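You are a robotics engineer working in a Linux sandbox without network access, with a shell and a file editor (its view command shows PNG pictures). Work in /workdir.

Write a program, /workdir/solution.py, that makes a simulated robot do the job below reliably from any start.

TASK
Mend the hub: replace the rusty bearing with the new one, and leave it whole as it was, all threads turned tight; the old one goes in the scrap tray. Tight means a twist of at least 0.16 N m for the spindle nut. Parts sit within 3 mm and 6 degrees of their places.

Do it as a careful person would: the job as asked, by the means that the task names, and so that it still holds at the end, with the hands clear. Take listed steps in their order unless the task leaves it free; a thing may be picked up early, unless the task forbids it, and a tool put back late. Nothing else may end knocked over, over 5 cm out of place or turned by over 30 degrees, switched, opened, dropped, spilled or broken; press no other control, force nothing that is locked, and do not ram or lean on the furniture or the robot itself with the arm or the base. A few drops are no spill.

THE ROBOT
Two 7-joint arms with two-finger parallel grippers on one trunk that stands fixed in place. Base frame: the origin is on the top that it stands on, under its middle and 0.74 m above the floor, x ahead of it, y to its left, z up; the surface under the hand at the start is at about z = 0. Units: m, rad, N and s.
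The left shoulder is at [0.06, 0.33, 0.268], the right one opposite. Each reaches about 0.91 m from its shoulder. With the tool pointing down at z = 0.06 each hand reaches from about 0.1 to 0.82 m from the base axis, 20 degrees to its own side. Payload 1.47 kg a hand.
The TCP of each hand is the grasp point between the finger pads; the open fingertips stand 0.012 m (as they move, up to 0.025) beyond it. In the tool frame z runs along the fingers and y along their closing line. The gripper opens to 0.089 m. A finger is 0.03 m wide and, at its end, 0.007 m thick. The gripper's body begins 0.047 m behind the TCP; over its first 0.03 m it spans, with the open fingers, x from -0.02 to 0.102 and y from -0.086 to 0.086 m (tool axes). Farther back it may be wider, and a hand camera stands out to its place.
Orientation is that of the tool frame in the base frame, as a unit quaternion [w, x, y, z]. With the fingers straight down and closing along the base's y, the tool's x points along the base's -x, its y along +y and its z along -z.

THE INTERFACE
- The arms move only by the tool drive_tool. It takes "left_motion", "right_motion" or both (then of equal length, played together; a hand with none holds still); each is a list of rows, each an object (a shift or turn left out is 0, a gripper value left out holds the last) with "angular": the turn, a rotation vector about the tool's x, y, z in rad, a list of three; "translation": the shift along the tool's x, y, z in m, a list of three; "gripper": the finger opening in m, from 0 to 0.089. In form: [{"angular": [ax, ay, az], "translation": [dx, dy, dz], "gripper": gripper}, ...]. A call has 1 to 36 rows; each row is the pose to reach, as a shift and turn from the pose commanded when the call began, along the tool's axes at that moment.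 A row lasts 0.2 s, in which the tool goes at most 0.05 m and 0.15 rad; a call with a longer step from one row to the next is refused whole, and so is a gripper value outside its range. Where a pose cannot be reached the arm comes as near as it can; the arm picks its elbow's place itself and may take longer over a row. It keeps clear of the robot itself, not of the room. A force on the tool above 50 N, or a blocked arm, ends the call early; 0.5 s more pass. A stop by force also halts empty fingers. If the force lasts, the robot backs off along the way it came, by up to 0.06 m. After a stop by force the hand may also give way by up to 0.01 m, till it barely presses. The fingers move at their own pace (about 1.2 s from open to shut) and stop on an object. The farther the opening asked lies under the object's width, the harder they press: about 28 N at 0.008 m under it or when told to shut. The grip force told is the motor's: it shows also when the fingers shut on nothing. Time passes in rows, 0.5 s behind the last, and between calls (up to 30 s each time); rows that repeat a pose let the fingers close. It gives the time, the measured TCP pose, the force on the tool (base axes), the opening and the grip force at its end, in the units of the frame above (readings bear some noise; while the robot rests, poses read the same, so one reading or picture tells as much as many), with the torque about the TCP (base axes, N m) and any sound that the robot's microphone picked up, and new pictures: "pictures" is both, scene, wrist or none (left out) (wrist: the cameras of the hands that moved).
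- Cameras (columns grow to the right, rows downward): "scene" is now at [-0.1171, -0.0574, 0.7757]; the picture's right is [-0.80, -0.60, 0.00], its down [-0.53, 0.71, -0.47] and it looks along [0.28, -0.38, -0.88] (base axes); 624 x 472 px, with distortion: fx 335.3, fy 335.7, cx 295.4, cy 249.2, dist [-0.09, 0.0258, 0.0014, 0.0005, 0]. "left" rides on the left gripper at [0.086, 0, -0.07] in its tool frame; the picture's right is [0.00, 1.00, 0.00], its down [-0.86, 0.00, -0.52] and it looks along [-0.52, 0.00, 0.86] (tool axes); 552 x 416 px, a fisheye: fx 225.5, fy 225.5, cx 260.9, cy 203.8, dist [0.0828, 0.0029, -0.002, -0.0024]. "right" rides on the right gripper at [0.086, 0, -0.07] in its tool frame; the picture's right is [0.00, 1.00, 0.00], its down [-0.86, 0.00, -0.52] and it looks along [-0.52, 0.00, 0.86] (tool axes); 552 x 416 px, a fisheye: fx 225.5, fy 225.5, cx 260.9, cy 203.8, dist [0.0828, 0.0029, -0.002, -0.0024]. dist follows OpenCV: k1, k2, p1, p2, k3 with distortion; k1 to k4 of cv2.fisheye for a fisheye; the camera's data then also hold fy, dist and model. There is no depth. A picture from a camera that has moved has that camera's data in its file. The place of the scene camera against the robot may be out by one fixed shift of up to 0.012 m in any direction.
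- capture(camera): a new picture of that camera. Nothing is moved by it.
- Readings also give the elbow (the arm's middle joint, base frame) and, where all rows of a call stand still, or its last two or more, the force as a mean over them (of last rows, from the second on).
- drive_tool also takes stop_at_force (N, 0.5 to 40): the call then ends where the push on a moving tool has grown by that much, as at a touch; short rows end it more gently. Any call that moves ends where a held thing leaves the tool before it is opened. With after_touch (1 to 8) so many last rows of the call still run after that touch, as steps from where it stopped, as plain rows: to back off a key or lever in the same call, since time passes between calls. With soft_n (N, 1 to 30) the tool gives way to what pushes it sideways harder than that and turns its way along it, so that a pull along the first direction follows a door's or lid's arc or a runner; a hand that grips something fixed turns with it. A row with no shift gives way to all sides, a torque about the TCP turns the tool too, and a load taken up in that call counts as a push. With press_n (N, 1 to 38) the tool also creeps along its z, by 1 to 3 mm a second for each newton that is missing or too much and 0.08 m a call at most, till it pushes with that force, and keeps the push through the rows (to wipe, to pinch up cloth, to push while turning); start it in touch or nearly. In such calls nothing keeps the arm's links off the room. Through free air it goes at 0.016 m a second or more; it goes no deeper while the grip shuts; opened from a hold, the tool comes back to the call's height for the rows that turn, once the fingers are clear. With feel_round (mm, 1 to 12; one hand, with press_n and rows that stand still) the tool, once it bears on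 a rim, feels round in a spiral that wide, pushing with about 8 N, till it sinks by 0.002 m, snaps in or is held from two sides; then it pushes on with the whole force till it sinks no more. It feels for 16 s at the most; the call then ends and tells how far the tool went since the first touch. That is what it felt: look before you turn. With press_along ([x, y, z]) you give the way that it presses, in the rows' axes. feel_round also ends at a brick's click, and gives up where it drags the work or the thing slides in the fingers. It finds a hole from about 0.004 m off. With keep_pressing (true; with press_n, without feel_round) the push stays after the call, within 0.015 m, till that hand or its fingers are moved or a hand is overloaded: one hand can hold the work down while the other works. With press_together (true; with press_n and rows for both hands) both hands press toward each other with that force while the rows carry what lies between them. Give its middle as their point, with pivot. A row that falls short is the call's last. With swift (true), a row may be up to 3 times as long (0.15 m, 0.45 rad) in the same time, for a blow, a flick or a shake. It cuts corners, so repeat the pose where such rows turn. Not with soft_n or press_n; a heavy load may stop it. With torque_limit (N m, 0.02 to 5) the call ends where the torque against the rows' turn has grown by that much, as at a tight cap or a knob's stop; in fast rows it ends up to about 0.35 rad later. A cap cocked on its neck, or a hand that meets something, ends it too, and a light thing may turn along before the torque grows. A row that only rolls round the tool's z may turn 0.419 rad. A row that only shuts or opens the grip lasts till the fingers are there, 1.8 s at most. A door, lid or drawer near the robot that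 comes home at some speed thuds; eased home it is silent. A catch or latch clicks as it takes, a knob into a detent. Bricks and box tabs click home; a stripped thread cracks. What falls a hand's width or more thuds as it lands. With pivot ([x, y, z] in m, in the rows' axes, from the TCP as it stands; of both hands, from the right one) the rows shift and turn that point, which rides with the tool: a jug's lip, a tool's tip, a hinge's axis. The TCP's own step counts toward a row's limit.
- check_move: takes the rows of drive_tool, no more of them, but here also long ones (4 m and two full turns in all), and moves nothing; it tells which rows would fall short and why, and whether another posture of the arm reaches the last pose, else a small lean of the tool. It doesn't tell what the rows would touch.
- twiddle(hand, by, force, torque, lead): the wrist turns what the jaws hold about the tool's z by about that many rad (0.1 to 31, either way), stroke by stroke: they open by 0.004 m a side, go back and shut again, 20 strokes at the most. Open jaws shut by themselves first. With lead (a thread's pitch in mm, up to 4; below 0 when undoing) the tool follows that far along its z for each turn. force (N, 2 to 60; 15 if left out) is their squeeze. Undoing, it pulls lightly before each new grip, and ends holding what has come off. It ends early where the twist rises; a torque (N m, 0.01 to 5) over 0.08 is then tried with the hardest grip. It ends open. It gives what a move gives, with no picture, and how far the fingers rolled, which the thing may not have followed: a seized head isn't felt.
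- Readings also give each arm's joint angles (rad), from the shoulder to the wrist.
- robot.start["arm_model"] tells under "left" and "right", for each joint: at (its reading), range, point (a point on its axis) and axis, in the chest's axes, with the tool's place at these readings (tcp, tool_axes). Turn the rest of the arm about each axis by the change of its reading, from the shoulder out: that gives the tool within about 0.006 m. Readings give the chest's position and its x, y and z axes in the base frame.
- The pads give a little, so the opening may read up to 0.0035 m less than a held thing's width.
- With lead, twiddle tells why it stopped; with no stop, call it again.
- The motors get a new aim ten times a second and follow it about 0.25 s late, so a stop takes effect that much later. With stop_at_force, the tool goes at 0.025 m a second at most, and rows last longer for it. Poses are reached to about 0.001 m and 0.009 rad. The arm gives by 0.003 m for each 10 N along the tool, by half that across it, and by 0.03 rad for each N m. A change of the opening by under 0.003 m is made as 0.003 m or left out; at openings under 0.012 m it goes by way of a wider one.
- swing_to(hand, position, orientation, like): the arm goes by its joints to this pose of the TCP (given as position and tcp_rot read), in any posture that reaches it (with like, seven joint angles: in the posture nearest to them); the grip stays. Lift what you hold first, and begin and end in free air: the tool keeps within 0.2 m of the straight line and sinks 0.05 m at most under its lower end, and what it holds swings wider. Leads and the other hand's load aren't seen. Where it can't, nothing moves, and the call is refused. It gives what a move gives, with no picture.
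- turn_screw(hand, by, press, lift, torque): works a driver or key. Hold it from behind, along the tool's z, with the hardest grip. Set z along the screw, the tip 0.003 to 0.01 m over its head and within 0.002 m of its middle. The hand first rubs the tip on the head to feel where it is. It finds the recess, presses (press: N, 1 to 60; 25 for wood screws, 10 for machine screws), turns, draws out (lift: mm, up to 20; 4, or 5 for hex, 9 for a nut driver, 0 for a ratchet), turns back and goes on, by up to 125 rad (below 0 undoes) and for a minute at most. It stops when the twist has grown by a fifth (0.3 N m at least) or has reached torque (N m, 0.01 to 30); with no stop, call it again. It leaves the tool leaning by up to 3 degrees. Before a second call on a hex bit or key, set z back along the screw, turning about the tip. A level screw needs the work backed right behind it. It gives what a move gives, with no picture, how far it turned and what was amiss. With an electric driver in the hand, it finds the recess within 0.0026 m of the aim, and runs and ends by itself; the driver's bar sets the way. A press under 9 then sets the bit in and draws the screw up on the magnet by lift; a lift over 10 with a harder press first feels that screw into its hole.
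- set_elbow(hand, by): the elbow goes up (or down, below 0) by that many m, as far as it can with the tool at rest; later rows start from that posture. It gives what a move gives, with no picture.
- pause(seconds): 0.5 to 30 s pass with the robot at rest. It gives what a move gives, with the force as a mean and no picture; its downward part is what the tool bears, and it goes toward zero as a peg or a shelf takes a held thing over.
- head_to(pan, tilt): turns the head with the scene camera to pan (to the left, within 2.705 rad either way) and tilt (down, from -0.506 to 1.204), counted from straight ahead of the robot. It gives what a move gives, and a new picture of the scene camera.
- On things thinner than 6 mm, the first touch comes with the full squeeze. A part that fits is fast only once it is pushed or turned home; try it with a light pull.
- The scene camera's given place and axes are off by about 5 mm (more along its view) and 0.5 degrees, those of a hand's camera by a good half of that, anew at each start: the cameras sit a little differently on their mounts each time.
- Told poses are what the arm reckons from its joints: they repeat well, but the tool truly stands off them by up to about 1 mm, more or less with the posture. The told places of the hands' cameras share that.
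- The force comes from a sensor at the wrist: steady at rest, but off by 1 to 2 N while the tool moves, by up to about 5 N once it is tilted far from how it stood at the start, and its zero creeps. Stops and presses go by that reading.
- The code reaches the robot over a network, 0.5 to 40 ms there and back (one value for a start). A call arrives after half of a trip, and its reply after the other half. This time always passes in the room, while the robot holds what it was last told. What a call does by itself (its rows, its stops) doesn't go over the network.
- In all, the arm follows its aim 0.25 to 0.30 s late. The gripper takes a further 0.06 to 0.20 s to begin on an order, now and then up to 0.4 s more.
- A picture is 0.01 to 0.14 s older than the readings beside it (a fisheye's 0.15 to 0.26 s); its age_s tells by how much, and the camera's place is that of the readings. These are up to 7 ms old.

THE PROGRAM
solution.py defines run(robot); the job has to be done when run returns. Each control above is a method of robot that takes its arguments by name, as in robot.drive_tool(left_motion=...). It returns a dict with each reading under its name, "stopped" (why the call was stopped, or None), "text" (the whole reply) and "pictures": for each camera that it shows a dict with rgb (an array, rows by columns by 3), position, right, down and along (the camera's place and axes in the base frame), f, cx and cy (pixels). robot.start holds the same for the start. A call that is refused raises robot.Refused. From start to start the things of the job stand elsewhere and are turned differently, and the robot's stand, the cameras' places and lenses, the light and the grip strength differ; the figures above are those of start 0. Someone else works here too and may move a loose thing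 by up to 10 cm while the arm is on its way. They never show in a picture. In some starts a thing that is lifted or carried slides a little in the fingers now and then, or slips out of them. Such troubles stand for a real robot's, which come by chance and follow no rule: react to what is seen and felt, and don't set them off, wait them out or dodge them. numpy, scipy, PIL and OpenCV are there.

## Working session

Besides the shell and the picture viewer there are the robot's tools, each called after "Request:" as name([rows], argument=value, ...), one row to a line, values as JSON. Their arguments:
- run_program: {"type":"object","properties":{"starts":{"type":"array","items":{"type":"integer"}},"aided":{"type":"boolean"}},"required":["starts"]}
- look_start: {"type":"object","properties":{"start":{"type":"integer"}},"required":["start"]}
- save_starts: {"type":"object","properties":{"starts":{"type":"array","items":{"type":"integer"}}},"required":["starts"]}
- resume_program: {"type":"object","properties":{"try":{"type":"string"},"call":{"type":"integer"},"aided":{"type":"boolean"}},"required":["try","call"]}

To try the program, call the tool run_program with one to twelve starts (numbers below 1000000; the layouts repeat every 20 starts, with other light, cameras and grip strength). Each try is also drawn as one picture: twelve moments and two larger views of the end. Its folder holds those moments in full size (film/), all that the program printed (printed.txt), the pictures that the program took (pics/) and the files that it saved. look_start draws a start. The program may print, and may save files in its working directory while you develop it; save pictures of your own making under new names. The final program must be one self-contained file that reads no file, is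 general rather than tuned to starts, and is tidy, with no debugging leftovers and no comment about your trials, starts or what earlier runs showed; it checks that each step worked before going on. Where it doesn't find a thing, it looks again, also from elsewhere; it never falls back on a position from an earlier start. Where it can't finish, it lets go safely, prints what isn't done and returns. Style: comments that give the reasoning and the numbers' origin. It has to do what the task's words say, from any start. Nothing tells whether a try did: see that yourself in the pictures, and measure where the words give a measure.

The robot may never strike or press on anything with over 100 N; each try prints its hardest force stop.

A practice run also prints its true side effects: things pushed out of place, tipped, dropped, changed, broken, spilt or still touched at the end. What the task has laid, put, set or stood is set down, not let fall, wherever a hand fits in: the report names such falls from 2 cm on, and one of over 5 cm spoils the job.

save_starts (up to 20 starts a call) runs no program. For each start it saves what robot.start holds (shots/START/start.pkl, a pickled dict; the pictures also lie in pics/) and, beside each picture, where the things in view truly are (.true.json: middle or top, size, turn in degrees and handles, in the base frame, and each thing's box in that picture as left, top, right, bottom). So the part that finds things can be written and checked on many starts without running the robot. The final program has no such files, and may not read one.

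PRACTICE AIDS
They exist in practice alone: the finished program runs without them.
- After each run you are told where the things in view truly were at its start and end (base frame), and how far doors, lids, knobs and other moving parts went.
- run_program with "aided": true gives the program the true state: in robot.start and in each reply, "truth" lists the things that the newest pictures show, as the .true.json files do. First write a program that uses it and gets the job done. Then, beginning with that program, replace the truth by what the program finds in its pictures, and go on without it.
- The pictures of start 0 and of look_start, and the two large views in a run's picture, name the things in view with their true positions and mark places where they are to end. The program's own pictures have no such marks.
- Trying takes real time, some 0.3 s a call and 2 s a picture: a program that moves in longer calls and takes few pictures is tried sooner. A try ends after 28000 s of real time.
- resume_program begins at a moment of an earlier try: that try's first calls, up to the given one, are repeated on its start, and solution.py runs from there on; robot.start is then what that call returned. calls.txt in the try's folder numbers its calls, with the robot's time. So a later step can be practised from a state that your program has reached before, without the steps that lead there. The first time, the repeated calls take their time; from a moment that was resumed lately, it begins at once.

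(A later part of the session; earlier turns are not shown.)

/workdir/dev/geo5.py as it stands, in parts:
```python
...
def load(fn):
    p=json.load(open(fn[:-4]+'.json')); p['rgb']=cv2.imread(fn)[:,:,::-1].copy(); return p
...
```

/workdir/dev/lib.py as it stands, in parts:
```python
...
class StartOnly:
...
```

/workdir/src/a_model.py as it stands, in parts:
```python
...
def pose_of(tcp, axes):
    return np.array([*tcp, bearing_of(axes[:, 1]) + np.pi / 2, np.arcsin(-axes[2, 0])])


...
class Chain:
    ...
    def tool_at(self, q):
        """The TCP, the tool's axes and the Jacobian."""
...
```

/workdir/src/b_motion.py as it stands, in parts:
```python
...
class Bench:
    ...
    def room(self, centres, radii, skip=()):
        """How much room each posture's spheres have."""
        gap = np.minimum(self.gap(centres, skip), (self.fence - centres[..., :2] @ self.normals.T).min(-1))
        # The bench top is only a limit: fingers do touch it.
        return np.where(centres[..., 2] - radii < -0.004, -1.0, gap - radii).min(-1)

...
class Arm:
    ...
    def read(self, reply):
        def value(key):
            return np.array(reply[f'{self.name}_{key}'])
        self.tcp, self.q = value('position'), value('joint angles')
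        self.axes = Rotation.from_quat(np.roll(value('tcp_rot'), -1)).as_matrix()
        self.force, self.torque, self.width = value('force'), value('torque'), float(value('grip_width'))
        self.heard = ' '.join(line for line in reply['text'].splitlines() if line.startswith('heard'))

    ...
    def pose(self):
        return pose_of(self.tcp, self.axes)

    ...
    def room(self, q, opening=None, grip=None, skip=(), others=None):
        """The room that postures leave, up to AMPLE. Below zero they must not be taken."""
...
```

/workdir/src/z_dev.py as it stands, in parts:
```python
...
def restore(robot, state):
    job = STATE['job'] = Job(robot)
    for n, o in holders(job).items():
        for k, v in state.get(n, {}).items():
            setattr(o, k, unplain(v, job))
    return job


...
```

Request:
run_program(starts=[1,2,3,5,6,8,9,10,11,12,13,14], aided=true)

```text
start 1: the program ran to its end; ended at 2292 s after 1212 calls; force stops 0; side effects: none; picture: runs/028_start1/film.png
truly, at the start (base frame, m): new bearing middle [0.232, 0.187, 0.01], turned -1.0 degrees; alloy hub body middle [0.122, 0.195, 0.053], turned -90.0 degrees; grease cap middle [0.122, 0.195, 0.102], turned -90.0 degrees; scrap tray top [0.221, -0.112, 0.004], turned -56.0 degrees; trailer hub leaflet middle [0.463, 0.246, 0.133], turned -78.0 degrees; scrap tray middle [0.221, -0.112, 0.015], turned -56.0 degrees
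truly, at the end (base frame, m): new bearing middle [0.122, 0.195, 0.034], turned 18.0 degrees; alloy hub body middle [0.122, 0.195, 0.054], turned -86.0 degrees; grease cap middle [0.122, 0.195, 0.103], turned -120.0 degrees; rusty bearing middle [0.221, -0.112, 0.014], turned -74.0 degrees; scrap tray top [0.221, -0.112, 0.004], turned -56.0 degrees
  off new bearing [-6.  3.] tilt 0
  in hand new bearing [-0.6 -0.9  1.2] tilt 0
  in hand hub body [-0.2 -0.7 -0. ] tilt 2
  in hand hub body [-0.  -1.9  1. ] tilt 0
  in hand hub body [-0.2 -0.6  0.2] tilt 2
  in hand hub body [ 1.2 -0.9  0.6] tilt 5
  in hand hub body [ 0.5 -0.8  1.3] tilt 1
Trying again: the hub body does not go onto the spindle.
  in hand hub body [-1.7 -0.8  1.5] tilt 4
  in hand hub body [ 0.9 -0.4  0.7] tilt 3
  in hand hub body [ 0.3 -0.8  0.8] tilt 3
  in hand hub body [ 1.7 -0.8  1.2] tilt 1
  in hand hub body [ 0.3 -1.2  0.3] tilt 3
  in hand hub body [ 1.2 -0.9  1.2] tilt 5
Trying again: the hub body does not go onto the spindle.
  in hand hub body [-0.2 -1.4  1.3] tilt 0
  in hand spindle nut [ 1.5 -0.7 -0.2] tilt 0
The hub is mended.
calls 1212 clock 2291.8 cpu 18 step finish

start 2: the program ran to its end; ended at 818 s after 449 calls; force stops 0; side effects: none; picture: runs/028_start2/film.png
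truly, at the start (base frame, m): new bearing middle [0.204, -0.287, 0.01], turned 15.0 degrees; alloy hub body middle [0.222, -0.155, 0.053], turned -90.0 degrees; grease cap middle [0.222, -0.155, 0.102], turned -90.0 degrees; scrap tray top [0.288, -0.447, 0.004], turned -69.0 degrees; scrap tray middle [0.288, -0.447, 0.015], turned -69.0 degrees; trailer hub leaflet middle [0.528, -0.085, 0.133], turned -83.0 degrees
truly, at the end (base frame, m): alloy hub body middle [0.222, -0.155, 0.053], turned 179.0 degrees; grease cap middle [0.222, -0.155, 0.102], turned 17.0 degrees; rusty bearing middle [0.288, -0.446, 0.014], turned 39.0 degrees; scrap tray top [0.288, -0.447, 0.004], turned -69.0 degrees
  in hand washer [1.8 0.2 1. ] tilt 0
  in hand outer bearing [-2.1 -0.6  2.5] tilt 10
The hub is mended.
calls 449 clock 818.5 cpu 12 step finish

start 3: the program ran to its end; ended at 933 s after 519 calls; force stops 0; side effects: none; picture: runs/028_start3/film.png
truly, at the start (base frame, m): new bearing middle [0.325, -0.21, 0.01], turned 98.0 degrees; alloy hub body middle [0.196, -0.165, 0.053], turned -45.0 degrees; grease cap middle [0.196, -0.165, 0.102], turned -45.0 degrees; scrap tray top [0.332, -0.435, 0.004], turned -77.0 degrees; trailer hub leaflet middle [0.473, -0.015, 0.133], turned -39.0 degrees; scrap tray middle [0.332, -0.435, 0.015], turned -77.0 degrees
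truly, at the end (base frame, m): alloy hub body middle [0.196, -0.165, 0.053], turned -46.0 degrees; grease cap middle [0.197, -0.165, 0.102], turned -43.0 degrees; rusty bearing middle [0.331, -0.434, 0.014], turned 1.0 degrees; scrap tray top [0.332, -0.435, 0.004], turned -77.0 degrees
  in hand outer bearing [-0.2 -0.6  1.4] tilt 5
The hub is mended.
calls 519 clock 932.6 cpu 16 step finish

start 5: the program ran to its end; ended at 825 s after 434 calls; force stops 0; side effects: none; picture: runs/028_start5/film.png
truly, at the start (base frame, m): new bearing middle [0.154, -0.032, 0.01], turned -159.0 degrees; alloy hub body middle [0.172, 0.095, 0.053], turned -90.0 degrees; grease cap middle [0.172, 0.095, 0.102], turned -90.0 degrees; scrap tray top [0.285, -0.183, 0.004], turned -100.0 degrees; scrap tray middle [0.285, -0.183, 0.015], turned -100.0 degrees; trailer hub leaflet middle [0.485, 0.153, 0.133], turned -78.0 degrees
truly, at the end (base frame, m): new bearing middle [0.172, 0.095, 0.034], turned -115.0 degrees; alloy hub body middle [0.171, 0.095, 0.053], turned -90.0 degrees; grease cap middle [0.171, 0.094, 0.102], turned -91.0 degrees; rusty bearing middle [0.286, -0.182, 0.014], turned 3.0 degrees; scrap tray top [0.285, -0.183, 0.004], turned -100.0 degrees
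  in hand outer bearing [-1.1 -0.8  1.4] tilt 8
  in hand hub body [ 0.  -0.4  1.6] tilt 0
  in hand rusty bearing [ 2.1 -0.7  1.2] tilt 2
  off new bearing [-5.  7.] tilt 0
  in hand washer [ 0.8 -0.5 -1.4] tilt 0
  in hand spindle nut [ 2.3 -0.6  0.4] tilt 0
The hub is mended.
calls 434 clock 825.0 cpu 13 step finish

start 6: the program ran to its end; ended at 408 s after 223 calls; force stops 0; side effects: th worn is still touched; picture: runs/028_start6/film.png
truly, at the start (base frame, m): new bearing middle [0.222, -0.303, 0.01], turned 20.0 degrees; alloy hub body middle [0.196, -0.165, 0.053], turned -45.0 degrees; grease cap middle [0.196, -0.165, 0.102], turned -45.0 degrees; scrap tray top [0.351, -0.442, 0.004], turned -74.0 degrees; trailer hub leaflet middle [0.414, -0.031, 0.133], turned -28.0 degrees; scrap tray middle [0.351, -0.442, 0.015], turned -74.0 degrees
truly, at the end (base frame, m): new bearing middle [0.222, -0.303, 0.01], turned 20.0 degrees; copper spacer sleeve middle [0.487, -0.241, 0.015], turned -44.0 degrees; alloy hub body middle [0.007, -0.176, 0.033], turned 46.0 degrees; small outer bearing middle [0.154, 0.063, 0.011], turned -149.0 degrees; thick spindle washer middle [0.409, 0.175, 0.003], turned 46.0 degrees; spindle nut middle [0.201, -0.369, 0.007], turned 0.0 degrees; blue nut retainer middle [0.329, -0.162, 0.007], turned 51.0 degrees; grease cap middle [0.119, -0.034, 0.028], turned 17.0 degrees; rusty bearing middle [0.194, -0.164, 0.191], turned -44.0 degrees; scrap tray top [0.351, -0.442, 0.004], turned -74.0 degrees; trailer hub leaflet middle [0.414, -0.031, 0.133], turned -28.0 degrees; scrap tray middle [0.351, -0.442, 0.015], turned -74.0 degrees
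Trying again: the rusty bearing slipped from the fingers.
  in hand rusty bearing [-8.  -0.7 -7.3] tilt 10
Trying again: the left arm cannot swing: it found no way there; nothing moved.
Trying again: the left arm cannot swing: it found no way there; nothing moved.
Giving up: the left arm cannot swing: it found no way there; nothing moved. Not done: put the rusty bearing in the tray; fit the new bearing; fit the spacer; fit the hub body; fit the outer bearing; fit the washer; fit the spindle nut; fit the nut retainer; fit the grease cap; take the hands away.
calls 223 clock 407.8 cpu 14 step scrap

start 8: the program ran to its end; ended at 412 s after 221 calls; force stops 0; side effects: th worn is still touched; picture: runs/028_start8/film.png
truly, at the start (base frame, m): new bearing middle [0.352, -0.263, 0.01], turned -163.0 degrees; alloy hub body middle [0.196, -0.165, 0.053], turned -45.0 degrees; grease cap middle [0.196, -0.165, 0.102], turned -45.0 degrees; scrap tray top [0.275, -0.37, 0.004], turned -31.0 degrees; trailer hub leaflet middle [0.355, 0.039, 0.133], turned -37.0 degrees; scrap tray middle [0.275, -0.37, 0.015], turned -31.0 degrees
truly, at the end (base frame, m): new bearing middle [0.352, -0.263, 0.01], turned -163.0 degrees; copper spacer sleeve middle [0.248, -0.066, 0.015], turned -105.0 degrees; alloy hub body middle [0.008, -0.177, 0.033], turned 120.0 degrees; small outer bearing middle [0.295, -0.114, 0.011], turned -13.0 degrees; spindle nut middle [0.09, -0.115, 0.007], turned 91.0 degrees; grease cap middle [0.136, -0.019, 0.028], turned -45.0 degrees; rusty bearing middle [0.196, -0.165, 0.18], turned -45.0 degrees; scrap tray top [0.275, -0.37, 0.004], turned -31.0 degrees; trailer hub leaflet middle [0.355, 0.039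, 0.133], turned -37.0 degrees; scrap tray middle [0.275, -0.37, 0.015], turned -31.0 degrees
Trying again: the left arm fell short of its aim.
Trying again: the left arm fell short of its aim.
Trying again: the left arm fell short of its aim.
  in hand spindle nut [-1.4  0.3 -0.8] tilt 0
  in hand outer bearing [-1.5  0.1  1.7] tilt 1
Trying again: the left arm cannot swing: it found no way there; nothing moved.
Trying again: the left arm cannot swing: it found no way there; nothing moved.
Trying again: the left arm cannot swing: it found no way there; nothing moved.
Giving up: the left arm cannot swing: it found no way there; nothing moved. Not done: put the rusty bearing in the tray; fit the new bearing; fit the spacer; fit the hub body; fit the outer bearing; fit the washer; fit the spindle nut; fit the nut retainer; fit the grease cap; take the hands away.
calls 221 clock 411.9 cpu 16 step scrap

start 9: the program ran to its end; ended at 576 s after 322 calls; force stops 0; side effects: none; picture: runs/028_start9/film.png
truly, at the start (base frame, m): new bearing middle [0.222, -0.376, 0.01], turned -161.0 degrees; alloy hub body middle [0.267, -0.236, 0.053], turned -45.0 degrees; grease cap middle [0.267, -0.236, 0.102], turned -45.0 degrees; scrap tray top [0.451, -0.431, 0.004], turned -28.0 degrees; trailer hub leaflet middle [0.532, -0.125, 0.133], turned -34.0 degrees; scrap tray middle [0.451, -0.431, 0.015], turned -28.0 degrees
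truly, at the end (base frame, m): copper spacer sleeve middle [0.267, -0.236, 0.059], turned -45.0 degrees; alloy hub body middle [0.267, -0.236, 0.053], turned -45.0 degrees; small outer bearing middle [0.285, -0.088, 0.02], turned -109.0 degrees; thick spindle washer middle [0.224, 0.039, 0.003], turned 1.0 degrees; spindle nut middle [0.319, 0.12, 0.007], turned -15.0 degrees; blue nut retainer middle [0.288, 0.04, 0.007], turned -150.0 degrees; grease cap middle [0.415, -0.263, 0.028], turned -28.0 degrees; rusty bearing middle [0.45, -0.431, 0.014], turned 4.0 degrees; scrap tray top [0.451, -0.431, 0.004], turned -28.0 degrees; trailer hub leaflet middle [0.532, -0.125, 0.133], turned -34.0 degrees; scrap tray middle [0.451, -0.431, 0.015], turned -28.0 degrees
  in hand grease cap [-1.5  0.5  0.3] tilt 1
  in hand outer bearing [-2.2  0.   1.7] tilt 9
  in hand hub body [-0.8  0.5 10.4] tilt 0
Trying again: the hub body slipped from the fingers.
  off new bearing [-4.  1.] tilt 0
Trying again: the hub body slipped from the fingers.
Trying again: the outer bearing slipped from the fingers.
Trying again: the jaws closed to 0.0308 m, which is not the outer bearing.
Trying again: the jaws closed to 0.0308 m, which is not the outer bearing.
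Giving up: the jaws closed to 0.0308 m, which is not the outer bearing. Not done: fit the outer bearing; fit the washer; fit the spindle nut; fit the nut retainer; fit the grease cap; take the hands away.
calls 322 clock 576.5 cpu 14 step refit outer bearing

start 10: the program ran to its end; ended at 908 s after 489 calls; force stops 0; side effects: none; picture: runs/028_start10/film.png
truly, at the start (base frame, m): new bearing middle [0.35, -0.258, 0.01], turned 46.0 degrees; alloy hub body middle [0.196, -0.165, 0.053], turned -45.0 degrees; grease cap middle [0.196, -0.165, 0.102], turned -45.0 degrees; scrap tray top [0.275, -0.419, 0.004], turned -13.0 degrees; scrap tray middle [0.275, -0.419, 0.015], turned -13.0 degrees; trailer hub leaflet middle [0.461, -0.072, 0.133], turned -44.0 degrees
truly, at the end (base frame, m): alloy hub body middle [0.195, -0.165, 0.053], turned -135.0 degrees; grease cap middle [0.196, -0.166, 0.102], turned -42.0 degrees; rusty bearing middle [0.274, -0.419, 0.014], turned 87.0 degrees; scrap tray top [0.275, -0.419, 0.004], turned -13.0 degrees
  in hand grease cap [-1.4  0.4  0.5] tilt 2
  in hand nut retainer [-1.   0.9  1.8] tilt 5
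  in hand outer bearing [-1.8  0.7  2. ] tilt 6
Trying again: the left arm fell short of its aim.
Trying again: the left arm fell short of its aim.
Trying again: the left arm fell short of its aim.
Trying again: the left arm fell short of its aim.
Trying again: the left arm fell short of its aim.
Trying again: the left arm fell short of its aim.
  in hand rusty bearing [0.1 0.4 2.9] tilt 3
  in hand new bearing [-1.8  0.3  0.3] tilt 0
The hub is mended.
calls 489 clock 908.0 cpu 20 step finish

start 11: the program ran to its end; ended at 340 s after 211 calls; force stops 0; side effects: none; picture: runs/028_start11/film.png
truly, at the start (base frame, m): new bearing middle [0.218, 0.117, 0.01], turned 59.0 degrees; alloy hub body middle [0.222, 0.245, 0.053], turned -90.0 degrees; grease cap middle [0.222, 0.245, 0.102], turned -90.0 degrees; scrap tray top [0.162, -0.056, 0.004], turned -94.0 degrees; trailer hub leaflet middle [0.57, 0.35, 0.133], turned -75.0 degrees
truly, at the end (base frame, m): new bearing middle [0.218, 0.117, 0.01], turned 59.0 degrees; alloy hub body middle [0.222, 0.246, 0.053], turned -90.0 degrees; small outer bearing middle [0.222, 0.245, 0.084], turned -90.0 degrees; thick spindle washer middle [0.222, 0.246, 0.098], turned -88.0 degrees; spindle nut middle [0.131, 0.088, 0.007], turned 0.0 degrees; blue nut retainer middle [0.226, 0.361, 0.007], turned -75.0 degrees; grease cap middle [0.082, 0.169, 0.028], turned -166.0 degrees; scrap tray top [0.162, -0.056, 0.004], turned -94.0 degrees; scrap tray middle [0.162, -0.056, 0.015], turned -94.0 degrees; trailer hub leaflet middle [0.57, 0.35, 0.133], turned -75.0 degrees
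  in hand grease cap [-0.5  1.1  1.1] tilt 1
Trying again: the jaws closed to 0.0344 m, which is not the washer.
Trying again: the jaws closed to 0.0344 m, which is not the washer.
Trying again: the jaws closed to 0.0340 m, which is not the washer.
Giving up: the jaws closed to 0.0340 m, which is not the washer. Not done: take off the washer; take off the outer bearing; take off the hub body; take off the spacer; put the rusty bearing in the tray; fit the new bearing; fit the spacer; fit the hub body; fit the outer bearing; fit the washer; fit the spindle nut; fit the nut retainer; fit the grease cap; take the hands away.
calls 211 clock 339.5 cpu 5 step strip washer

start 12: the program ran to its end; ended at 668 s after 372 calls; force stops 0; side effects: none; picture: runs/028_start12/film.png
truly, at the start (base frame, m): new bearing middle [0.354, -0.334, 0.01], turned -57.0 degrees; alloy hub body middle [0.267, -0.236, 0.053], turned -45.0 degrees; grease cap middle [0.267, -0.236, 0.102], turned -45.0 degrees; scrap tray top [0.482, -0.439, 0.004], turned -29.0 degrees; trailer hub leaflet middle [0.378, 0.02, 0.133], turned -47.0 degrees; scrap tray middle [0.482, -0.439, 0.015], turned -29.0 degrees
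truly, at the end (base frame, m): copper spacer sleeve middle [0.267, -0.235, 0.059], turned -138.0 degrees; alloy hub body middle [0.267, -0.236, 0.053], turned -45.0 degrees; small outer bearing middle [0.267, -0.236, 0.085], turned -42.0 degrees; thick spindle washer middle [-0.002, -0.185, 0.003], turned -89.0 degrees; spindle nut middle [0.464, -0.248, 0.007], turned -105.0 degrees; blue nut retainer middle [0.288, -0.104, 0.007], turned -120.0 degrees; grease cap middle [0.223, -0.359, 0.028], turned -43.0 degrees; rusty bearing middle [0.482, -0.438, 0.014], turned 46.0 degrees; scrap tray top [0.482, -0.439, 0.004], turned -29.0 degrees; trailer hub leaflet middle [0.378, 0.02, 0.133], turned -47.0 degrees
  in hand grease cap [-1.1 -0.   1.3] tilt 1
Trying again: the spindle nut slipped from the fingers.
  in hand spindle nut [ 0.4  0.2 -2.1] tilt 0
  in hand outer bearing [-3.  -0.   2.5] tilt 9
  in hand outer bearing [ 1.7 -0.6 -1.7] tilt 0
Trying again: the left arm cannot swing: it found no way there; nothing moved.
Trying again: the left arm cannot swing: it found no way there; nothing moved.
Trying again: the left arm cannot swing: it found no way there; nothing moved.
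Giving up: the left arm cannot swing: it found no way there; nothing moved. Not done: fit the washer; fit the spindle nut; fit the nut retainer; fit the grease cap; take the hands away.
calls 372 clock 668.0 cpu 18 step refit washer

start 13: the program ran to its end; ended at 756 s after 450 calls; force stops 0; side effects: none; picture: runs/028_start13/film.png
truly, at the start (base frame, m): new bearing middle [0.094, -0.036, 0.01], turned 174.0 degrees; alloy hub body middle [0.122, 0.145, 0.053], turned -90.0 degrees; grease cap middle [0.122, 0.145, 0.102], turned -90.0 degrees; scrap tray top [0.184, -0.175, 0.004], turned -69.0 degrees; trailer hub leaflet middle [0.484, 0.224, 0.133], turned -79.0 degrees
truly, at the end (base frame, m): new bearing middle [0.122, 0.145, 0.034], turned -80.0 degrees; copper spacer sleeve middle [0.122, 0.145, 0.059], turned -83.0 degrees; alloy hub body middle [0.122, 0.145, 0.053], turned -89.0 degrees; small outer bearing middle [0.122, 0.145, 0.084], turned 168.0 degrees; thick spindle washer middle [0.122, 0.145, 0.098], turned -75.0 degrees; spindle nut middle [0.238, 0.357, 0.007], turned -90.0 degrees; blue nut retainer middle [0.335, 0.164, 0.007], turned 59.0 degrees; grease cap middle [0.015, 0.165, 0.028], turned 75.0 degrees; rusty bearing middle [0.183, -0.175, 0.014], turned -55.0 degrees; scrap tray top [0.184, -0.175, 0.004], turned -69.0 degrees; trailer hub leaflet middle [0.484, 0.224, 0.133], turned -79.0 degrees
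  in hand washer [0.3 0.7 1.5] tilt 0
  in hand outer bearing [-0.8  0.8  3.5] tilt 2
  in hand hub body [-0.7 -0.   1.7] tilt 1
  off new bearing [-14.  -6.] tilt 0
Trying again: the right hand has no room at [ 0.097 -0.036].
  in hand spacer [ 1.6  0.2 -0.6] tilt 0
Trying again: the right arm cannot swing: it found no way there; nothing moved.
Trying again: the right arm cannot swing: it found no way there; nothing moved.
Trying again: the right arm cannot swing: it found no way there; nothing moved.
Giving up: the right arm cannot swing: it found no way there; nothing moved. Not done: fit the spindle nut; fit the nut retainer; fit the grease cap; take the hands away.
calls 450 clock 755.3 cpu 18 step refit spindle nut

start 14: the program ran to its end; ended at 973 s after 522 calls; force stops 0; side effects: none; picture: runs/028_start14/film.png
truly, at the start (base frame, m): new bearing middle [0.287, -0.293, 0.01], turned -87.0 degrees; alloy hub body middle [0.196, -0.165, 0.053], turned -45.0 degrees; grease cap middle [0.196, -0.165, 0.102], turned -45.0 degrees; scrap tray top [0.422, -0.374, 0.004], turned -24.0 degrees; trailer hub leaflet middle [0.419, -0.021, 0.133], turned -37.0 degrees; scrap tray middle [0.422, -0.374, 0.015], turned -24.0 degrees
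truly, at the end (base frame, m): alloy hub body middle [0.196, -0.165, 0.053], turned -46.0 degrees; grease cap middle [0.196, -0.165, 0.102], turned -27.0 degrees; rusty bearing middle [0.422, -0.374, 0.014], turned -62.0 degrees; scrap tray top [0.422, -0.374, 0.004], turned -24.0 degrees
  in hand washer [2.2 0.7 0.7] tilt 1
  in hand outer bearing [-1.6  0.4  2.6] tilt 10
  off new bearing [ 4. -2.] tilt 0
  in hand hub body [1.1 0.7 3.4] tilt 0
Trying again: the washer slipped from the fingers.
The hub is mended.
calls 522 clock 973.3 cpu 18 step finish
```

```bash
cd /workdir; cat > dev/ref.py <<'EOF'
exec(open('/workdir/dev/lib.py').read())
STUB=False
exec(open('/workdir/src/z_dev.py').read())
import re
for d in sorted(glob.glob(f'/workdir/runs/{sys.argv[1]}*')):
    D=pickle.load(open(d+'/log.pkl','rb')); L=D['log']; seen=set()
    for i,e in enumerate(L):
        r=e.get('reply')
        if r is not None and 'out of reach' not in r['text']: continue
        j=restore(StartOnly(D['start']),e['state']); kw=e['kw']; h=kw.get('hand') or ('left' if 'left_motion' in kw else 'right'); a=j.arms[h=='right']
        if r is None:
            key=tuple(np.round(kw['like'],1))
            if key in seen: continue
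            seen.add(key); q=np.array(kw['like']); a.room(np.linspace(a.q,q,8),grip=a.grip)
            print(d[-7:],i+1,e['where'][1:3],'from',a.pose.round(2),a.q.round(2),'\n     to',pose_of(*a.chain.tool_at(q)[:2]).round(2),q.round(2),(np.array(a.terms).min(1)*1000).round(),'other',a.other.q.round(1))
        else:
            a.read(r); a.room(a.q,grip=a.grip)
            print(d[-7:],i+1,e['where'][1:3],a.pose.round(2),a.q.round(2),(np.array(a.terms)*1000).round(),'shy',round(a.shyness,3),[l for l in r['text'].split('\n') if 'out of reach' in l][0][:330])
EOF
python3 dev/ref.py 028
```

```text
start10 190 ['strip', 'park'] [ 0.18 -0.28  0.19  0.4   0.  ] [ 1.23  0.56  0.2   1.39 -0.11  1.2   1.83] [ 86. 138.  11.  50.] shy 0.024 left hand out of reach, approached as far as the arm can: row 22 (row 22: the arm would meet the other arm; short by 0.009 m and 0.122 rad)
start10 192 ['strip', 'park'] [ 0.18 -0.28  0.19  0.4  -0.  ] [ 1.23  0.57  0.19  1.38 -0.11  1.21  1.83] [ 85. 137.   8.  50.] shy 0.027 left hand out of reach, approached as far as the arm can: row 1 (row 1: the arm would meet the other arm; short by 0.022 m and 0.0 rad)
start10 194 ['strip', 'park'] [ 0.18 -0.28  0.19  0.4  -0.  ] [ 1.23  0.57  0.19  1.38 -0.11  1.21  1.83] [ 86. 137.   6.  50.] shy 0.03 left hand out of reach, approached as far as the arm can: row 1 (row 1: the arm would meet the other arm; short by 0.023 m and 0.0 rad)
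start10 202 ['scrap', 'take_off'] [ 0.18 -0.29  0.13  0.53  0.  ] [ 1.28  0.64  0.12  1.44 -0.09  1.06  1.95] [ 62. 123.   3.  53.] shy 0.033 left hand out of reach, approached as far as the arm can: row 2 (row 2: the arm would meet the other arm; short by 0.015 m and 0.0 rad)
start10 204 ['scrap', 'take_off'] [ 0.18 -0.29  0.13  0.53  0.  ] [ 1.28  0.64  0.12  1.44 -0.09  1.06  1.95] [ 62. 122.   2.  53.] shy 0.036 left hand out of reach, approached as far as the arm can: row 1 (row 1: the arm would meet the other arm; short by 0.014 m and 0.0 rad)
start10 206 ['scrap', 'take_off'] [ 0.18 -0.29  0.13  0.53  0.  ] [ 1.28  0.64  0.12  1.44 -0.09  1.06  1.95] [ 62. 122.  -0.  53.] shy 0.039 left hand out of reach, approached as far as the arm can: row 1 (row 1: the arm would meet the other arm; short by 0.014 m and 0.0 rad)
start12 366 ['refit', 'fetch'] from [ 0.17  0.05  0.25 -1.2  -0.  ] [ 1.17 -0.61  0.03  2.52  0.01  1.23 -0.01] 
     to [-0.   -0.18  0.11 -0.52 -0.  ] [ 1.69  0.31 -0.    2.01 -0.    0.82  1.17] [ 70.  16. -12.  26.] other [ 0.9  0.  -2.1  1.   0.   2.2 -0. ]
start13 444 ['refit', 'fetch'] from [ 0.25  0.26  0.19 -0.2   0.03] [ 1.19  0.56  0.08  1.36 -0.01  1.22  1.46] 
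     to [ 0.24  0.36  0.11 -0.   -0.  ] [ 1.32  1.08 -0.    0.73 -0.    1.34  1.32] [68. 83. -6. 11.] other [-2.   0.   0.2  0.9 -0.   2.2 -0. ]
_start6 219 ['scrap', 'travel'] from [ 0.2  -0.17  0.19 -0.78  0.62] [1.14 0.72 0.06 1.13 0.21 1.86 0.42] 
     to [ 0.34 -0.44  0.12  2.62  0.62] [ 1.38  1.22 -0.19  0.64 -0.35  0.88 -2.14] [30. 64. 28.  5.] other [ 1.4  0.  -2.6  0.9 -0.   2.2 -0. ]
_start8 48 ['strip', 'park'] [ 0.19 -0.29  0.19 -0.31  0.  ] [ 1.18  0.63  0.27  1.29 -0.17  1.24  1.15] [ 83. 137.   9.  45.] shy 0.024 left hand out of reach, approached as far as the arm can: row 9 (row 9: the arm would meet the other arm; short by 0.027 m and 0.052 rad)
_start8 50 ['strip', 'park'] [ 0.18 -0.3   0.07 -0.06  0.  ] [ 1.23  0.77  0.2   1.42 -0.16  0.97  1.41] [  6. 119.   7.  52.] shy 0.027 left hand out of reach, approached as far as the arm can: row 10 (row 10: the arm would meet the robot's body; short by 0.003 m and 0.122 rad)
_start8 52 ['strip', 'park'] [ 0.19 -0.3   0.07 -0.03  0.  ] [ 1.23  0.77  0.19  1.41 -0.16  0.97  1.43] [  7. 118.   5.  52.] shy 0.03 left hand out of reach, approached as far as the arm can: row 4 (row 4: the arm would meet the robot's body; short by 0.001 m and 0.052 rad)
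_start8 215 ['scrap', 'park'] from [ 0.2  -0.17  0.19 -0.79  0.62] [1.15 0.72 0.05 1.13 0.21 1.86 0.41] 
     to [ 0.48 -0.27  0.07  2.62  0.62] [ 1.21  0.84 -0.3   1.56 -0.38  0.25 -2.25] [ 15. 142.  38.  35.] other [ 1.2  0.  -2.4  1.   0.   2.2 -0. ]
```

```bash
cd /workdir; cat dev/x2.py; cat dev/p4.py; ls runs/027_start0; python3 - <<'EOF'
import pickle
L=pickle.load(open('/workdir/runs/027_start0/log.pkl','rb'))['log']
t=[e['reply']['text'] for e in L if e['call']=='check_move' and 'meet' in e['reply']['text']]
print(len(t)); print(t[0][:900])
EOF
```

```text
def experiment(job, robot):
    job.eyes.survey(); job.choose_worker(); arm = job.use(job.worker); out = []
    rng = np.random.default_rng(0)
    s = -np.sign(arm.chain.base[1])
    for start in ([0.30, 0.1 * s, 0.2], [0.2, 0.12 * s, 0.2]):
        for lean in (0, 0.62):
            for heading in s * np.radians([0, 60, 120, 180]):
                try:
                    arm.travel(np.array([[*start, heading, lean]]), opening=0.065)
                except Trouble as t:
                    print(t); continue
                for k in range(14):
                    target = np.r_[[arm.other.chain.base, (0, 0)][k % 3 == 2], rng.uniform(0.0, 0.2)] + np.r_[rng.normal(0, 0.04, 2), 0]
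                    o, R = arm.aim
                    rows = [dict(translation=(((target - o) * t) @ R).tolist()) for t in np.arange(1, 37) / 36]
                    r = robot.check_move(**{arm.name + '_motion': rows})
                    out.append(dict(name=arm.name, q=arm.q, qo=arm.other.q, pose=arm.pose, target=target, text=r['text']))
    print(out[0]['text'][:700]); pickle.dump((robot.start['arm_model'], out), open('probe.pkl', 'wb'))
exec(open('/workdir/dev/lib.py').read())
import collections
res=collections.defaultdict(list); why=collections.Counter(); data=[]
for i in (0,4):
    _,out=pickle.load(open(f'/workdir/runs/027_start{i}/probe.pkl','rb'))
    A=dict(zip(('left','right'),arms_of(sweep(i)['start'])))
    for o in out:
        m=re.search(r'\(row (\d+): ([^;]*); short by ([\d.]+) m and ([\d.]+)',o['text'])
        if not m: why[o['text'][:50]]+=1; continue
        why[m[2]]+=1
        a=A[o['name']]; a.width=0.065; a.other.q=o['qo']; q=o['q']; p=o['pose']; d=np.r_[o['target']-p[:3],0,0]; L=norm(d)
        t=int(m[1])/36-float(m[3])/L
        for u in np.linspace(0,t,20): q,_=a.chain.solve(q,p+u*d,3)
        s=a.body(q); lk=np.r_[a.chain.link_of,np.full(40,7)]; n=len(a.chain.link_of)
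        for name,b in (('other',a.other.body()),('trunk',TRUNK)):
            g=norm(s[:,None,:3]-b[:,:3])-s[:,None,3]-b[:,3]; g[:4]=9; k=np.unravel_index(g.argmin(),g.shape)
            if (name=='other')==('other arm' in m[2]) and 'meet' in m[2]:
                res[(name,int(lk[k[0]]),int(max(0,k[0]-n)) if k[0]-n>=20 else -1 if lk[k[0]]<7 else int(k[0]-n)%10,int(lk[k[1]]) if name=='other' else int(k[1]))].append(round(g.min()*1000))
print(why)
for k in sorted(res): print(k,sorted(res[k]))
print()
n=0
for i in (0,4):
    _,out=pickle.load(open(f'/workdir/runs/027_start{i}/probe.pkl','rb'))
    A=dict(zip(('left','right'),arms_of(sweep(i)['start'])))
    for o in out:
        m=re.search(r'\(row (\d+): ([^;]*); short by ([\d.]+) m and ([\d.]+)',o['text'])
        if not m or 'other' in m[2]: continue
        a=A[o['name']]; a.width=0.065; q=o['q']; p=o['pose']; d=np.r_[o['target']-p[:3],0,0]; L=norm(d)
        t=int(m[1])/36-float(m[3])/L
        for u in np.linspace(0,t,20): q,miss=a.chain.solve(q,p+u*d,3)
        s=a.body(q); g=sphere_gap(s[None,4:,:3],s[4:,3],TRUNK)[0]
        if g>0.05:
            n+=1
            if n%5==0: print(m[2][-12:],m[1],m[3],m[4],(p+t*d).round(2),q.round(2),'%.3f'%miss)
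print(a.chain.low,a.chain.high)
calls.txt
film
film.png
log.pkl
pics
printed.txt
probe.pkl
solution.py
210
left hand would fall short: row 25, 26, 27, 28, 29, 30, 31, 32, 33, 34, 35, 36 (row 25: the arm would meet the other arm; short by 0.008 m and 0.0 rad; no clear posture reaches the last pose from here)
```

```bash
cd /workdir; python3 dev/log.py 028_start1; python3 dev/log.py 028_start1 255 300 put_on 60 | cut -c1-150
```

```text
1:prepare, 14:strip grease cap, 33:strip nut retainer, 52:strip spindle nut, 172:strip washer, 186:strip outer bearing, 210:strip hub body, 229:strip spacer, 247:scrap, 267:refit new bearing, 283:refit spacer, 313:refit hub body, 967:refit outer bearing, 1006:refit washer, 1021:refit spindle nut, 1149:refit nut retainer, 1184:refit grease cap, 1208:finish
275 put_on>over_spindle>travel r [124.9 194.1 152.3] h-15 l39 F [-0.7 0.6 -0.9] Tz 0.03 w52.4   
276 put_on>check_grip capture
277 put_on r [125.0 194.5 148.5] h-15 l39 F [-0.7 0.7 -1.0] Tz 0.03 w52.4   
278 put_on>slide_on>touch r [125.2 194.3 76.3] h-15 l39 F [-0.7 0.8 -1.1] Tz 0.04 w52.4   
279 put_on>slide_on>touch r [125.0 194.0 52.1] h-15 l39 F [-0.6 0.6 0.2] Tz 0.04 w52.4 STOP  
280 put_on>release r [125.0 194.0 52.1] h-15 l39 F [-0.7 0.6 0.2] Tz 0.03 w62.8   
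281 put_on r [125.8 194.0 148.7] h-15 l39 F [-0.6 0.9 0.3] Tz 0.05 w62.8   
290 put_on>over_spindle>travel r [123.0 194.6 160.8] h-45 l-0 F [-0.7 0.7 -1.3] Tz -0.02 w37.2   
291 put_on>check_grip capture
292 put_on r [122.6 195.0 156.8] h-45 l-0 F [-0.6 0.7 -1.1] Tz -0.02 w37.2   
293 put_on>slide_on>touch r [122.0 194.8 122.1] h-45 l-0 F [-1.5 0.7 -1.3] Tz -0.02 w37.2 STOP  
294 put_on>slide_on>wring r [122.0 195.0 119.3] h-45 l-0 F [-3.1 0.7 -0.2] Tz -0.02 w37.2   
295 put_on>slide_on>touch r [121.8 194.8 112.4] h-45 l-0 F [-1.7 1.1 -1.4] Tz -0.02 w37.2 STOP  
296 put_on>slide_on>wring r [122.0 195.0 109.6] h-45 l0 F [-3.4 1.1 -2.0] Tz -0.03 w37.2   
297 put_on>slide_on>touch r [122.0 195.0 109.1] h-45 l0 F [-1.9 0.4 -0.9] Tz -0.02 w37.2 STOP  
298 put_on>slide_on>wring r [121.9 194.8 105.6] h-45 l-0 F [-3.5 1.5 -1.5] Tz -0.03 w37.2   
299 put_on>slide_on>touch r [122.0 195.0 103.3] h-45 l0 F [-2.1 0.5 -1.6] Tz -0.02 w37.2 STOP  
300 put_on>slide_on>wring r [122.1 194.8 100.4] h-45 l0 F [-3.8 0.8 -1.7] Tz -0.03 w37.2   
```

```bash
cd /workdir; python3 dev/log.py 028_start1 301 311 put_on 60 | cut -c1-130; python3 dev/log.py 028_start1 320 372 put_on 60 | cut -c1-130 | sed 's/put_on>//'; python3 - <<'EOF'
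import pickle
L=pickle.load(open('/workdir/runs/028_start1/log.pkl','rb'))['log']
for i,e in enumerate(L[:420],1):
    if e['call']=='capture' and (i>270 or 205<i<250 or i<14):
        print(i,e['where'][-2],[ (t['name'].split()[-2][:3],t['centre'],t['tilt']) for t in e['reply']['truth'] if t['name'] in('alloy hub body','new bearing','copper spacer sleeve') and abs(t['centre'][1]-0.195)<0.004 and abs(t['centre'][0]-0.122)<0.01])
EOF
```

```text
301 put_on>slide_on>touch r [121.9 194.7 98.4] h-45 l0 F [-2.5 0.6 -1.3] Tz -0.02 w37.2 STOP  
302 put_on>slide_on>wring r [122.0 195.1 95.0] h-45 l-0 F [-3.5 -0.9 -0.7] Tz -0.04 w37.2   
303 put_on>slide_on>touch r [122.2 194.9 93.6] h-45 l-0 F [-1.9 0.0 -0.6] Tz -0.02 w37.2 STOP  
304 put_on>slide_on>wring r [121.8 195.3 89.3] h-45 l-0 F [-3.1 -1.3 -0.6] Tz -0.02 w37.2   
305 put_on>slide_on>touch r [121.8 195.1 87.5] h-45 l-0 F [-1.8 0.5 -1.3] Tz -0.03 w37.2 STOP  
306 put_on>slide_on>wring r [121.7 194.9 84.1] h-45 l0 F [-3.3 -1.5 -0.7] Tz -0.03 w37.2   
307 put_on>slide_on>touch r [121.9 194.7 84.2] h-45 l0 F [-1.7 0.2 -1.2] Tz -0.02 w37.2 STOP  
308 put_on>slide_on>wring r [121.6 195.3 80.2] h-45 l-0 F [-2.9 -2.6 -1.3] Tz -0.04 w37.2   
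309 put_on>slide_on>touch r [121.8 195.1 80.5] h-45 l-0 F [-2.9 -0.4 -1.1] Tz -0.03 w37.2 STOP  
310 put_on>release r [123.1 196.1 80.4] h-45 l-0 F [-0.6 0.7 0.3] Tz -0.02 w51.6   
311 put_on r [123.9 196.2 157.0] h-45 l-0 F [-0.8 0.8 0.3] Tz -0.03 w51.6   
323 over_spindle>travel>swing r [240.6 249.9 175.7] h-11 l-0 F [-0.4 0.5 -5.4] Tz -0.02 w56.0   
324 over_spindle>travel>swing r [233.9 117.1 220.3] h-23 l0 F [-0.5 0.6 -5.6] Tz -0.02 w56.0   
325 over_spindle>travel>swing r [122.6 195.2 186.9] h-0 l0 F [-0.5 0.3 -5.3] Tz -0.02 w56.0   
326 over_spindle>travel r [122.3 194.8 186.7] h-0 l0 F [-0.6 0.5 -5.6] Tz -0.03 w56.0   
327 check_grip capture
328 put_on r [122.1 194.8 183.1] h-0 l0 F [-0.6 0.7 -5.4] Tz -0.02 w56.0   
329 slide_on>touch r [122.0 194.9 110.8] h-0 l0 F [-0.6 0.4 -5.4] Tz -0.02 w56.0   
330 slide_on>touch r [121.9 194.6 89.0] h-0 l0 F [-0.8 0.9 -4.7] Tz -0.02 w56.0 STOP  
331 slide_on>wring r [122.4 195.2 88.9] h0 l0 F [-1.0 -0.7 3.0] Tz -0.07 w56.0   
332 slide_on>wring r [122.3 195.3 88.5] h0 l-0 F [-0.6 -0.6 3.5] Tz -0.08 w56.0   
333 slide_on>wring r [122.0 195.0 87.9] h-0 l-0 F [-1.1 -0.4 3.6] Tz -0.09 w56.0   
334 slide_on>wring r [122.2 195.1 87.7] h0 l0 F [-0.6 -0.2 3.5] Tz -0.10 w56.0   
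335 slide_on>wring r [122.0 195.5 87.3] h0 l-0 F [-0.9 -0.4 3.7] Tz -0.11 w56.0   
336 slide_on>wring r [122.1 195.6 87.0] h-0 l-0 F [-0.7 0.1 3.6] Tz -0.09 w56.0   
337 slide_on>wring r [122.2 195.6 86.8] h0 l-0 F [-0.8 0.0 3.6] Tz -0.11 w56.0   
338 slide_on>wring r [122.1 195.5 86.5] h0 l0 F [-1.0 0.2 3.5] Tz -0.04 w56.0   
339 slide_on>wring r [122.2 195.5 86.3] h0 l0 F [-1.1 -0.9 4.5] Tz -0.12 w56.0   
340 slide_on>wring r [122.0 195.5 86.0] h-0 l-0 F [-0.8 -0.2 3.8] Tz -0.11 w56.0   
341 ease r [122.1 194.9 86.1] h0 l-0 F [-0.5 2.2 -3.0] Tz -0.02 w56.0   
342 draw_off>touch r [121.9 195.0 93.3] h0 l-0 F [-0.7 0.7 -8.4] Tz -0.03 w56.0   
343 draw_off>touch r [122.1 196.1 182.9] h0 l-0 F [-0.8 0.8 -8.5] Tz -0.03 w56.0   
344 check_grip capture
345 put_on r [122.1 195.9 182.1] h0 l-0 F [-0.9 0.9 -8.5] Tz -0.03 w56.0   
346 slide_on>touch r [121.6 195.7 110.6] h0 l-0 F [-0.9 0.8 -8.4] Tz -0.03 w56.0   
347 slide_on>touch r [121.9 195.2 86.1] h0 l-0 F [-0.8 0.8 -8.0] Tz -0.03 w56.0 STOP  
348 slide_on>wring r [122.1 195.7 86.1] h0 l0 F [-2.2 0.6 1.4] Tz -0.07 w56.0   
349 slide_on>wring r [122.3 195.2 86.0] h0 l0 F [-2.0 -1.5 1.4] Tz -0.04 w56.0   
350 slide_on>wring r [122.3 195.3 86.0] h0 l0 F [-1.3 -0.6 2.9] Tz -0.04 w56.0   
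351 slide_on>wring r [122.4 195.2 85.9] h0 l0 F [-1.3 1.2 0.3] Tz -0.03 w56.0   
352 slide_on>wring r [122.1 195.4 85.8] h0 l0 F [-0.9 -1.5 4.0] Tz -0.06 w56.0   
353 ease r [122.1 195.0 85.8] h0 l0 F [-0.8 0.5 -4.8] Tz -0.02 w56.0   
354 draw_off>touch r [121.8 195.2 94.1] h-0 l0 F [-0.8 0.8 -8.5] Tz -0.03 w56.0   
355 draw_off>touch r [122.0 194.9 182.7] h0 l-0 F [-0.9 0.8 -8.6] Tz -0.03 w56.0   
356 check_grip capture
357 put_on r [124.3 194.7 182.6] h-0 l0 F [-0.9 0.9 -8.6] Tz -0.03 w56.0   
358 slide_on>touch r [122.9 194.7 134.5] h0 l0 F [-1.6 0.2 -8.7] Tz -0.03 w56.0 STOP  
359 slide_on>wring r [122.8 195.2 130.9] h0 l-0 F [-3.6 0.5 -8.5] Tz -0.04 w56.0   
360 slide_on>touch r [122.9 195.0 127.6] h-0 l-0 F [-2.1 0.8 -9.0] Tz -0.03 w56.0 STOP  
361 slide_on>wring r [122.9 194.9 124.8] h0 l0 F [-4.2 0.4 -8.6] Tz -0.04 w56.0   
362 slide_on>touch r [122.9 194.9 119.9] h-0 l0 F [-3.5 0.8 -8.8] Tz -0.04 w56.0 STOP  
363 slide_on>wring r [122.4 195.2 116.6] h0 l0 F [-4.8 0.5 -8.4] Tz -0.04 w56.0   
364 slide_on>touch r [122.5 195.1 116.8] h0 l0 F [-3.6 0.1 -7.6] Tz -0.03 w56.0 STOP  
365 slide_on>wring r [122.5 195.2 112.9] h0 l0 F [-6.0 0.7 -8.6] Tz -0.04 w56.0   
366 slide_on>touch r [122.5 195.2 113.3] h0 l0 F [-2.0 1.0 -8.3] Tz -0.03 w56.0 STOP  
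367 slide_on>wring r [122.6 194.9 109.6] h-0 l-0 F [-3.7 0.8 -8.3] Tz -0.03 w56.0   
368 slide_on>touch r [122.9 194.3 105.5] h-0 l-0 F [-2.1 1.0 -8.7] Tz -0.02 w56.0 STOP  
369 slide_on>wring r [122.2 195.4 102.0] h0 l-0 F [-3.8 -1.2 -8.0] Tz -0.03 w56.0   
370 slide_on>touch r [122.7 195.0 96.6] h0 l-0 F [-3.6 0.1 -8.3] Tz -0.03 w56.0 STOP  
371 slide_on>wring r [122.8 195.2 92.9] h0 l0 F [-4.6 -1.0 -8.2] Tz -0.03 w56.0   
372 slide_on>touch r [122.7 195.1 91.9] h0 l0 F [-3.7 -1.2 -8.0] Tz -0.02 w56.0 STOP  
9 locate_hub [('hub', [0.122, 0.195, 0.053], 0)]
13 locate_hub [('hub', [0.122, 0.195, 0.053], 0)]
213 check_top [('spa', [0.122, 0.195, 0.059], 0), ('hub', [0.122, 0.196, 0.053], 0)]
219 check_grip [('hub', [0.122, 0.195, 0.153], 0)]
224 park [('spa', [0.122, 0.195, 0.059], 0)]
233 check_top [('spa', [0.122, 0.195, 0.059], 0)]
239 check_grip [('spa', [0.122, 0.195, 0.135], 0)]
242 park []
248 check_top []
276 check_grip [('new', [0.121, 0.196, 0.134], 0)]
282 check_top [('new', [0.122, 0.195, 0.034], 0)]
284 locate [('new', [0.122, 0.195, 0.034], 0)]
291 check_grip [('new', [0.122, 0.195, 0.034], 0), ('spa', [0.123, 0.195, 0.139], 0)]
312 check_top [('new', [0.122, 0.195, 0.034], 0), ('spa', [0.122, 0.195, 0.059], 0)]
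317 locate [('new', [0.122, 0.195, 0.034], 0), ('spa', [0.122, 0.195, 0.059], 0)]
327 check_grip [('new', [0.122, 0.195, 0.034], 0), ('hub', [0.122, 0.195, 0.157], 0)]
344 check_grip [('new', [0.122, 0.196, 0.131], 0), ('spa', [0.122, 0.196, 0.155], 0), ('hub', [0.122, 0.197, 0.154], 0)]
356 check_grip [('new', [0.122, 0.195, 0.131], 0), ('spa', [0.122, 0.195, 0.156], 0), ('hub', [0.122, 0.196, 0.154], 0)]
384 check_grip [('new', [0.124, 0.195, 0.13], 2), ('spa', [0.124, 0.196, 0.155], 2), ('hub', [0.125, 0.196, 0.153], 2)]
412 check_grip [('new', [0.121, 0.196, 0.13], 0), ('spa', [0.122, 0.196, 0.155], 0), ('hub', [0.122, 0.197, 0.153], 0)]
```

```bash
cd /workdir; cat > dev/t2.py <<'EOF'
import pickle,glob,sys,numpy as np
step,names=sys.argv[2],sys.argv[3].split(',')
for d in sorted(glob.glob(f'/workdir/runs/{sys.argv[1]}*')):
    L=pickle.load(open(d+'/log.pkl','rb'))['log']; out=[]; T={}; z0=None; f0=None
    for i,e in enumerate(L,1):
        r=e.get('reply')
        if not r: continue
        if e['call']=='capture':
            for t in r.get('truth',[]): T[t['name']]=t
        if e['step']!=step: continue
        w=e['where']; h='left' if 'left_motion' in e['kw'] else 'right'
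        if e['call']=='capture' and ('put_on' in w or 'check_top' in w or 'take_off' in w):
            out.append('{'+' '.join(f"{t['yaw']:.0f}/{t['tilt']:.0f}/{t['centre'][2]*1000:.0f}" for n in names for k,t in T.items() if n in k)+'}'); f0=None
        elif any(k in w for k in ('slide_on','draw_off','press_home')) and e['call']=='drive_tool':
            k='w' if 'wring' in w else 's' if 'strain' in w else 't' if 'touch' in w else 'e'
            F=np.array(r[h+'_force'])-f0
            out.append(f"{k}{r[h+'_position'][2]*1000:.1f}({F[2]:.0f},{np.hypot(*F[:2]):.0f})")
        if e['call']=='drive_tool' and f0 is None: f0=np.array(r[h+'_force'])
        if len(out)>int(sys.argv[4]): break
    if out: print(d.split('/')[-1],' '.join(out))
EOF
python3 dev/t2.py 028 "refit hub body" "new b,hub body" 16; echo; python3 dev/t2.py 028 "strip hub body" "rusty,hub body" 8
```

```text
028_start1 {14/0/34 -90/0/157} t110.8(0,0) t89.0(1,0) w88.9(8,1) w88.5(9,1) w87.9(9,1) w87.7(9,1) w87.3(9,1) w87.0(9,1) w86.8(9,1) w86.5(9,1) w86.3(10,2) w86.0(9,1) t93.3(-3,0) t182.9(-3,0) {14/0/131 -90/0/154} t110.6(0,0)
028_start10 {154/0/34 -136/0/157} t110.5(-0,0) t87.2(-0,1) w86.2(6,1) w85.5(6,0) w85.0(10,1) w84.3(7,0) w83.8(7,1) w83.2(6,0) w82.6(8,1) t82.6(2,2) {155/0/34 -135/1/54}
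028_start12 {-117/0/34 -45/0/158} t110.8(-0,0) t88.8(0,1) w86.9(6,1) w85.7(8,1) w84.7(9,1) w83.6(9,1) w82.6(9,0) t82.6(3,2) {-118/0/34 -45/1/53}
028_start13 {-82/0/34 -90/0/156} t110.4(-0,0) t90.8(0,2) w89.1(3,1) w88.3(6,1) w87.4(6,1) w87.1(9,1) w86.9(9,0) w86.5(7,0) w86.2(6,1) w85.9(6,1) w85.6(6,0) w85.3(6,1) w84.8(6,1) w84.5(8,2) w84.3(9,1) w84.1(10,0)
028_start14 {168/0/34 -45/0/157} t153.2(-0,0) w149.6(0,0) t85.9(0,1) w85.9(7,3) w85.9(9,3) w85.8(9,1) w85.7(9,1) w85.6(9,1) t92.9(-3,1) t182.4(-3,0) {168/0/34 -46/0/150} t114.0(1,0) t85.8(0,1) {168/0/34 -46/0/53}
028_start2 {-45/0/34 180/0/157} t110.2(0,0) t90.1(0,0) w88.3(3,1) w87.0(6,0) w86.4(6,0) w85.7(6,1) w85.1(8,1) w84.6(9,0) w84.0(7,1) w83.5(7,0) w83.0(7,0) w82.3(7,0) t82.3(1,2) {-46/0/34 179/0/53}
028_start3 {98/0/34 -45/0/157} t110.8(0,0) t88.9(-1,1) w87.2(3,1) w85.8(4,0) w84.9(6,0) w84.2(6,0) w83.5(6,1) w82.7(6,0) t82.7(2,2) {96/0/34 -46/1/54}
028_start5 {-115/0/34 -90/0/156} t110.3(-0,0) t82.3(-1,1) {-115/0/34 -90/1/53}
028_start9 {-116/0/34 -45/0/157} t110.6(0,0) t82.2(1,0) {-116/0/34 -45/0/53}

028_start1 {-90/0/53} t94.4(-6,0) t182.5(-6,0) {-90/0/153}
028_start10 {-45/0/53} t94.4(-6,0) t182.6(-6,0) {-45/0/154}
028_start12 {-45/0/53} t93.0(-6,0) t181.4(-6,0) {-45/0/153}
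028_start13 {-90/0/53} t83.7(-0,1) s83.8(-5,5) s85.8(-6,1) s89.0(-6,2) t92.3(-6,2) t182.7(-6,0) {-91/1/152}
028_start14 {-45/0/53} t94.0(-6,1) t182.2(-6,0) {-45/0/153}
028_start2 {-90/0/53} t91.7(-6,1) t182.2(-6,0) {-89/0/153}
028_start3 {-44/0/53} t94.2(-6,0) t183.0(-6,0) {-44/0/153}
028_start5 {-91/0/53} t94.8(-6,1) t183.6(-6,1) {-91/0/153}
028_start6 {-44/0/53} t92.2(-6,1) t182.5(-6,1) {-44/0/153}
028_start8 {-45/0/53} t94.1(-6,0) t182.3(-6,0) {-45/0/154}
028_start9 {-45/0/53} t94.4(-2,1) t182.4(-6,0) {-45/0/143}
```

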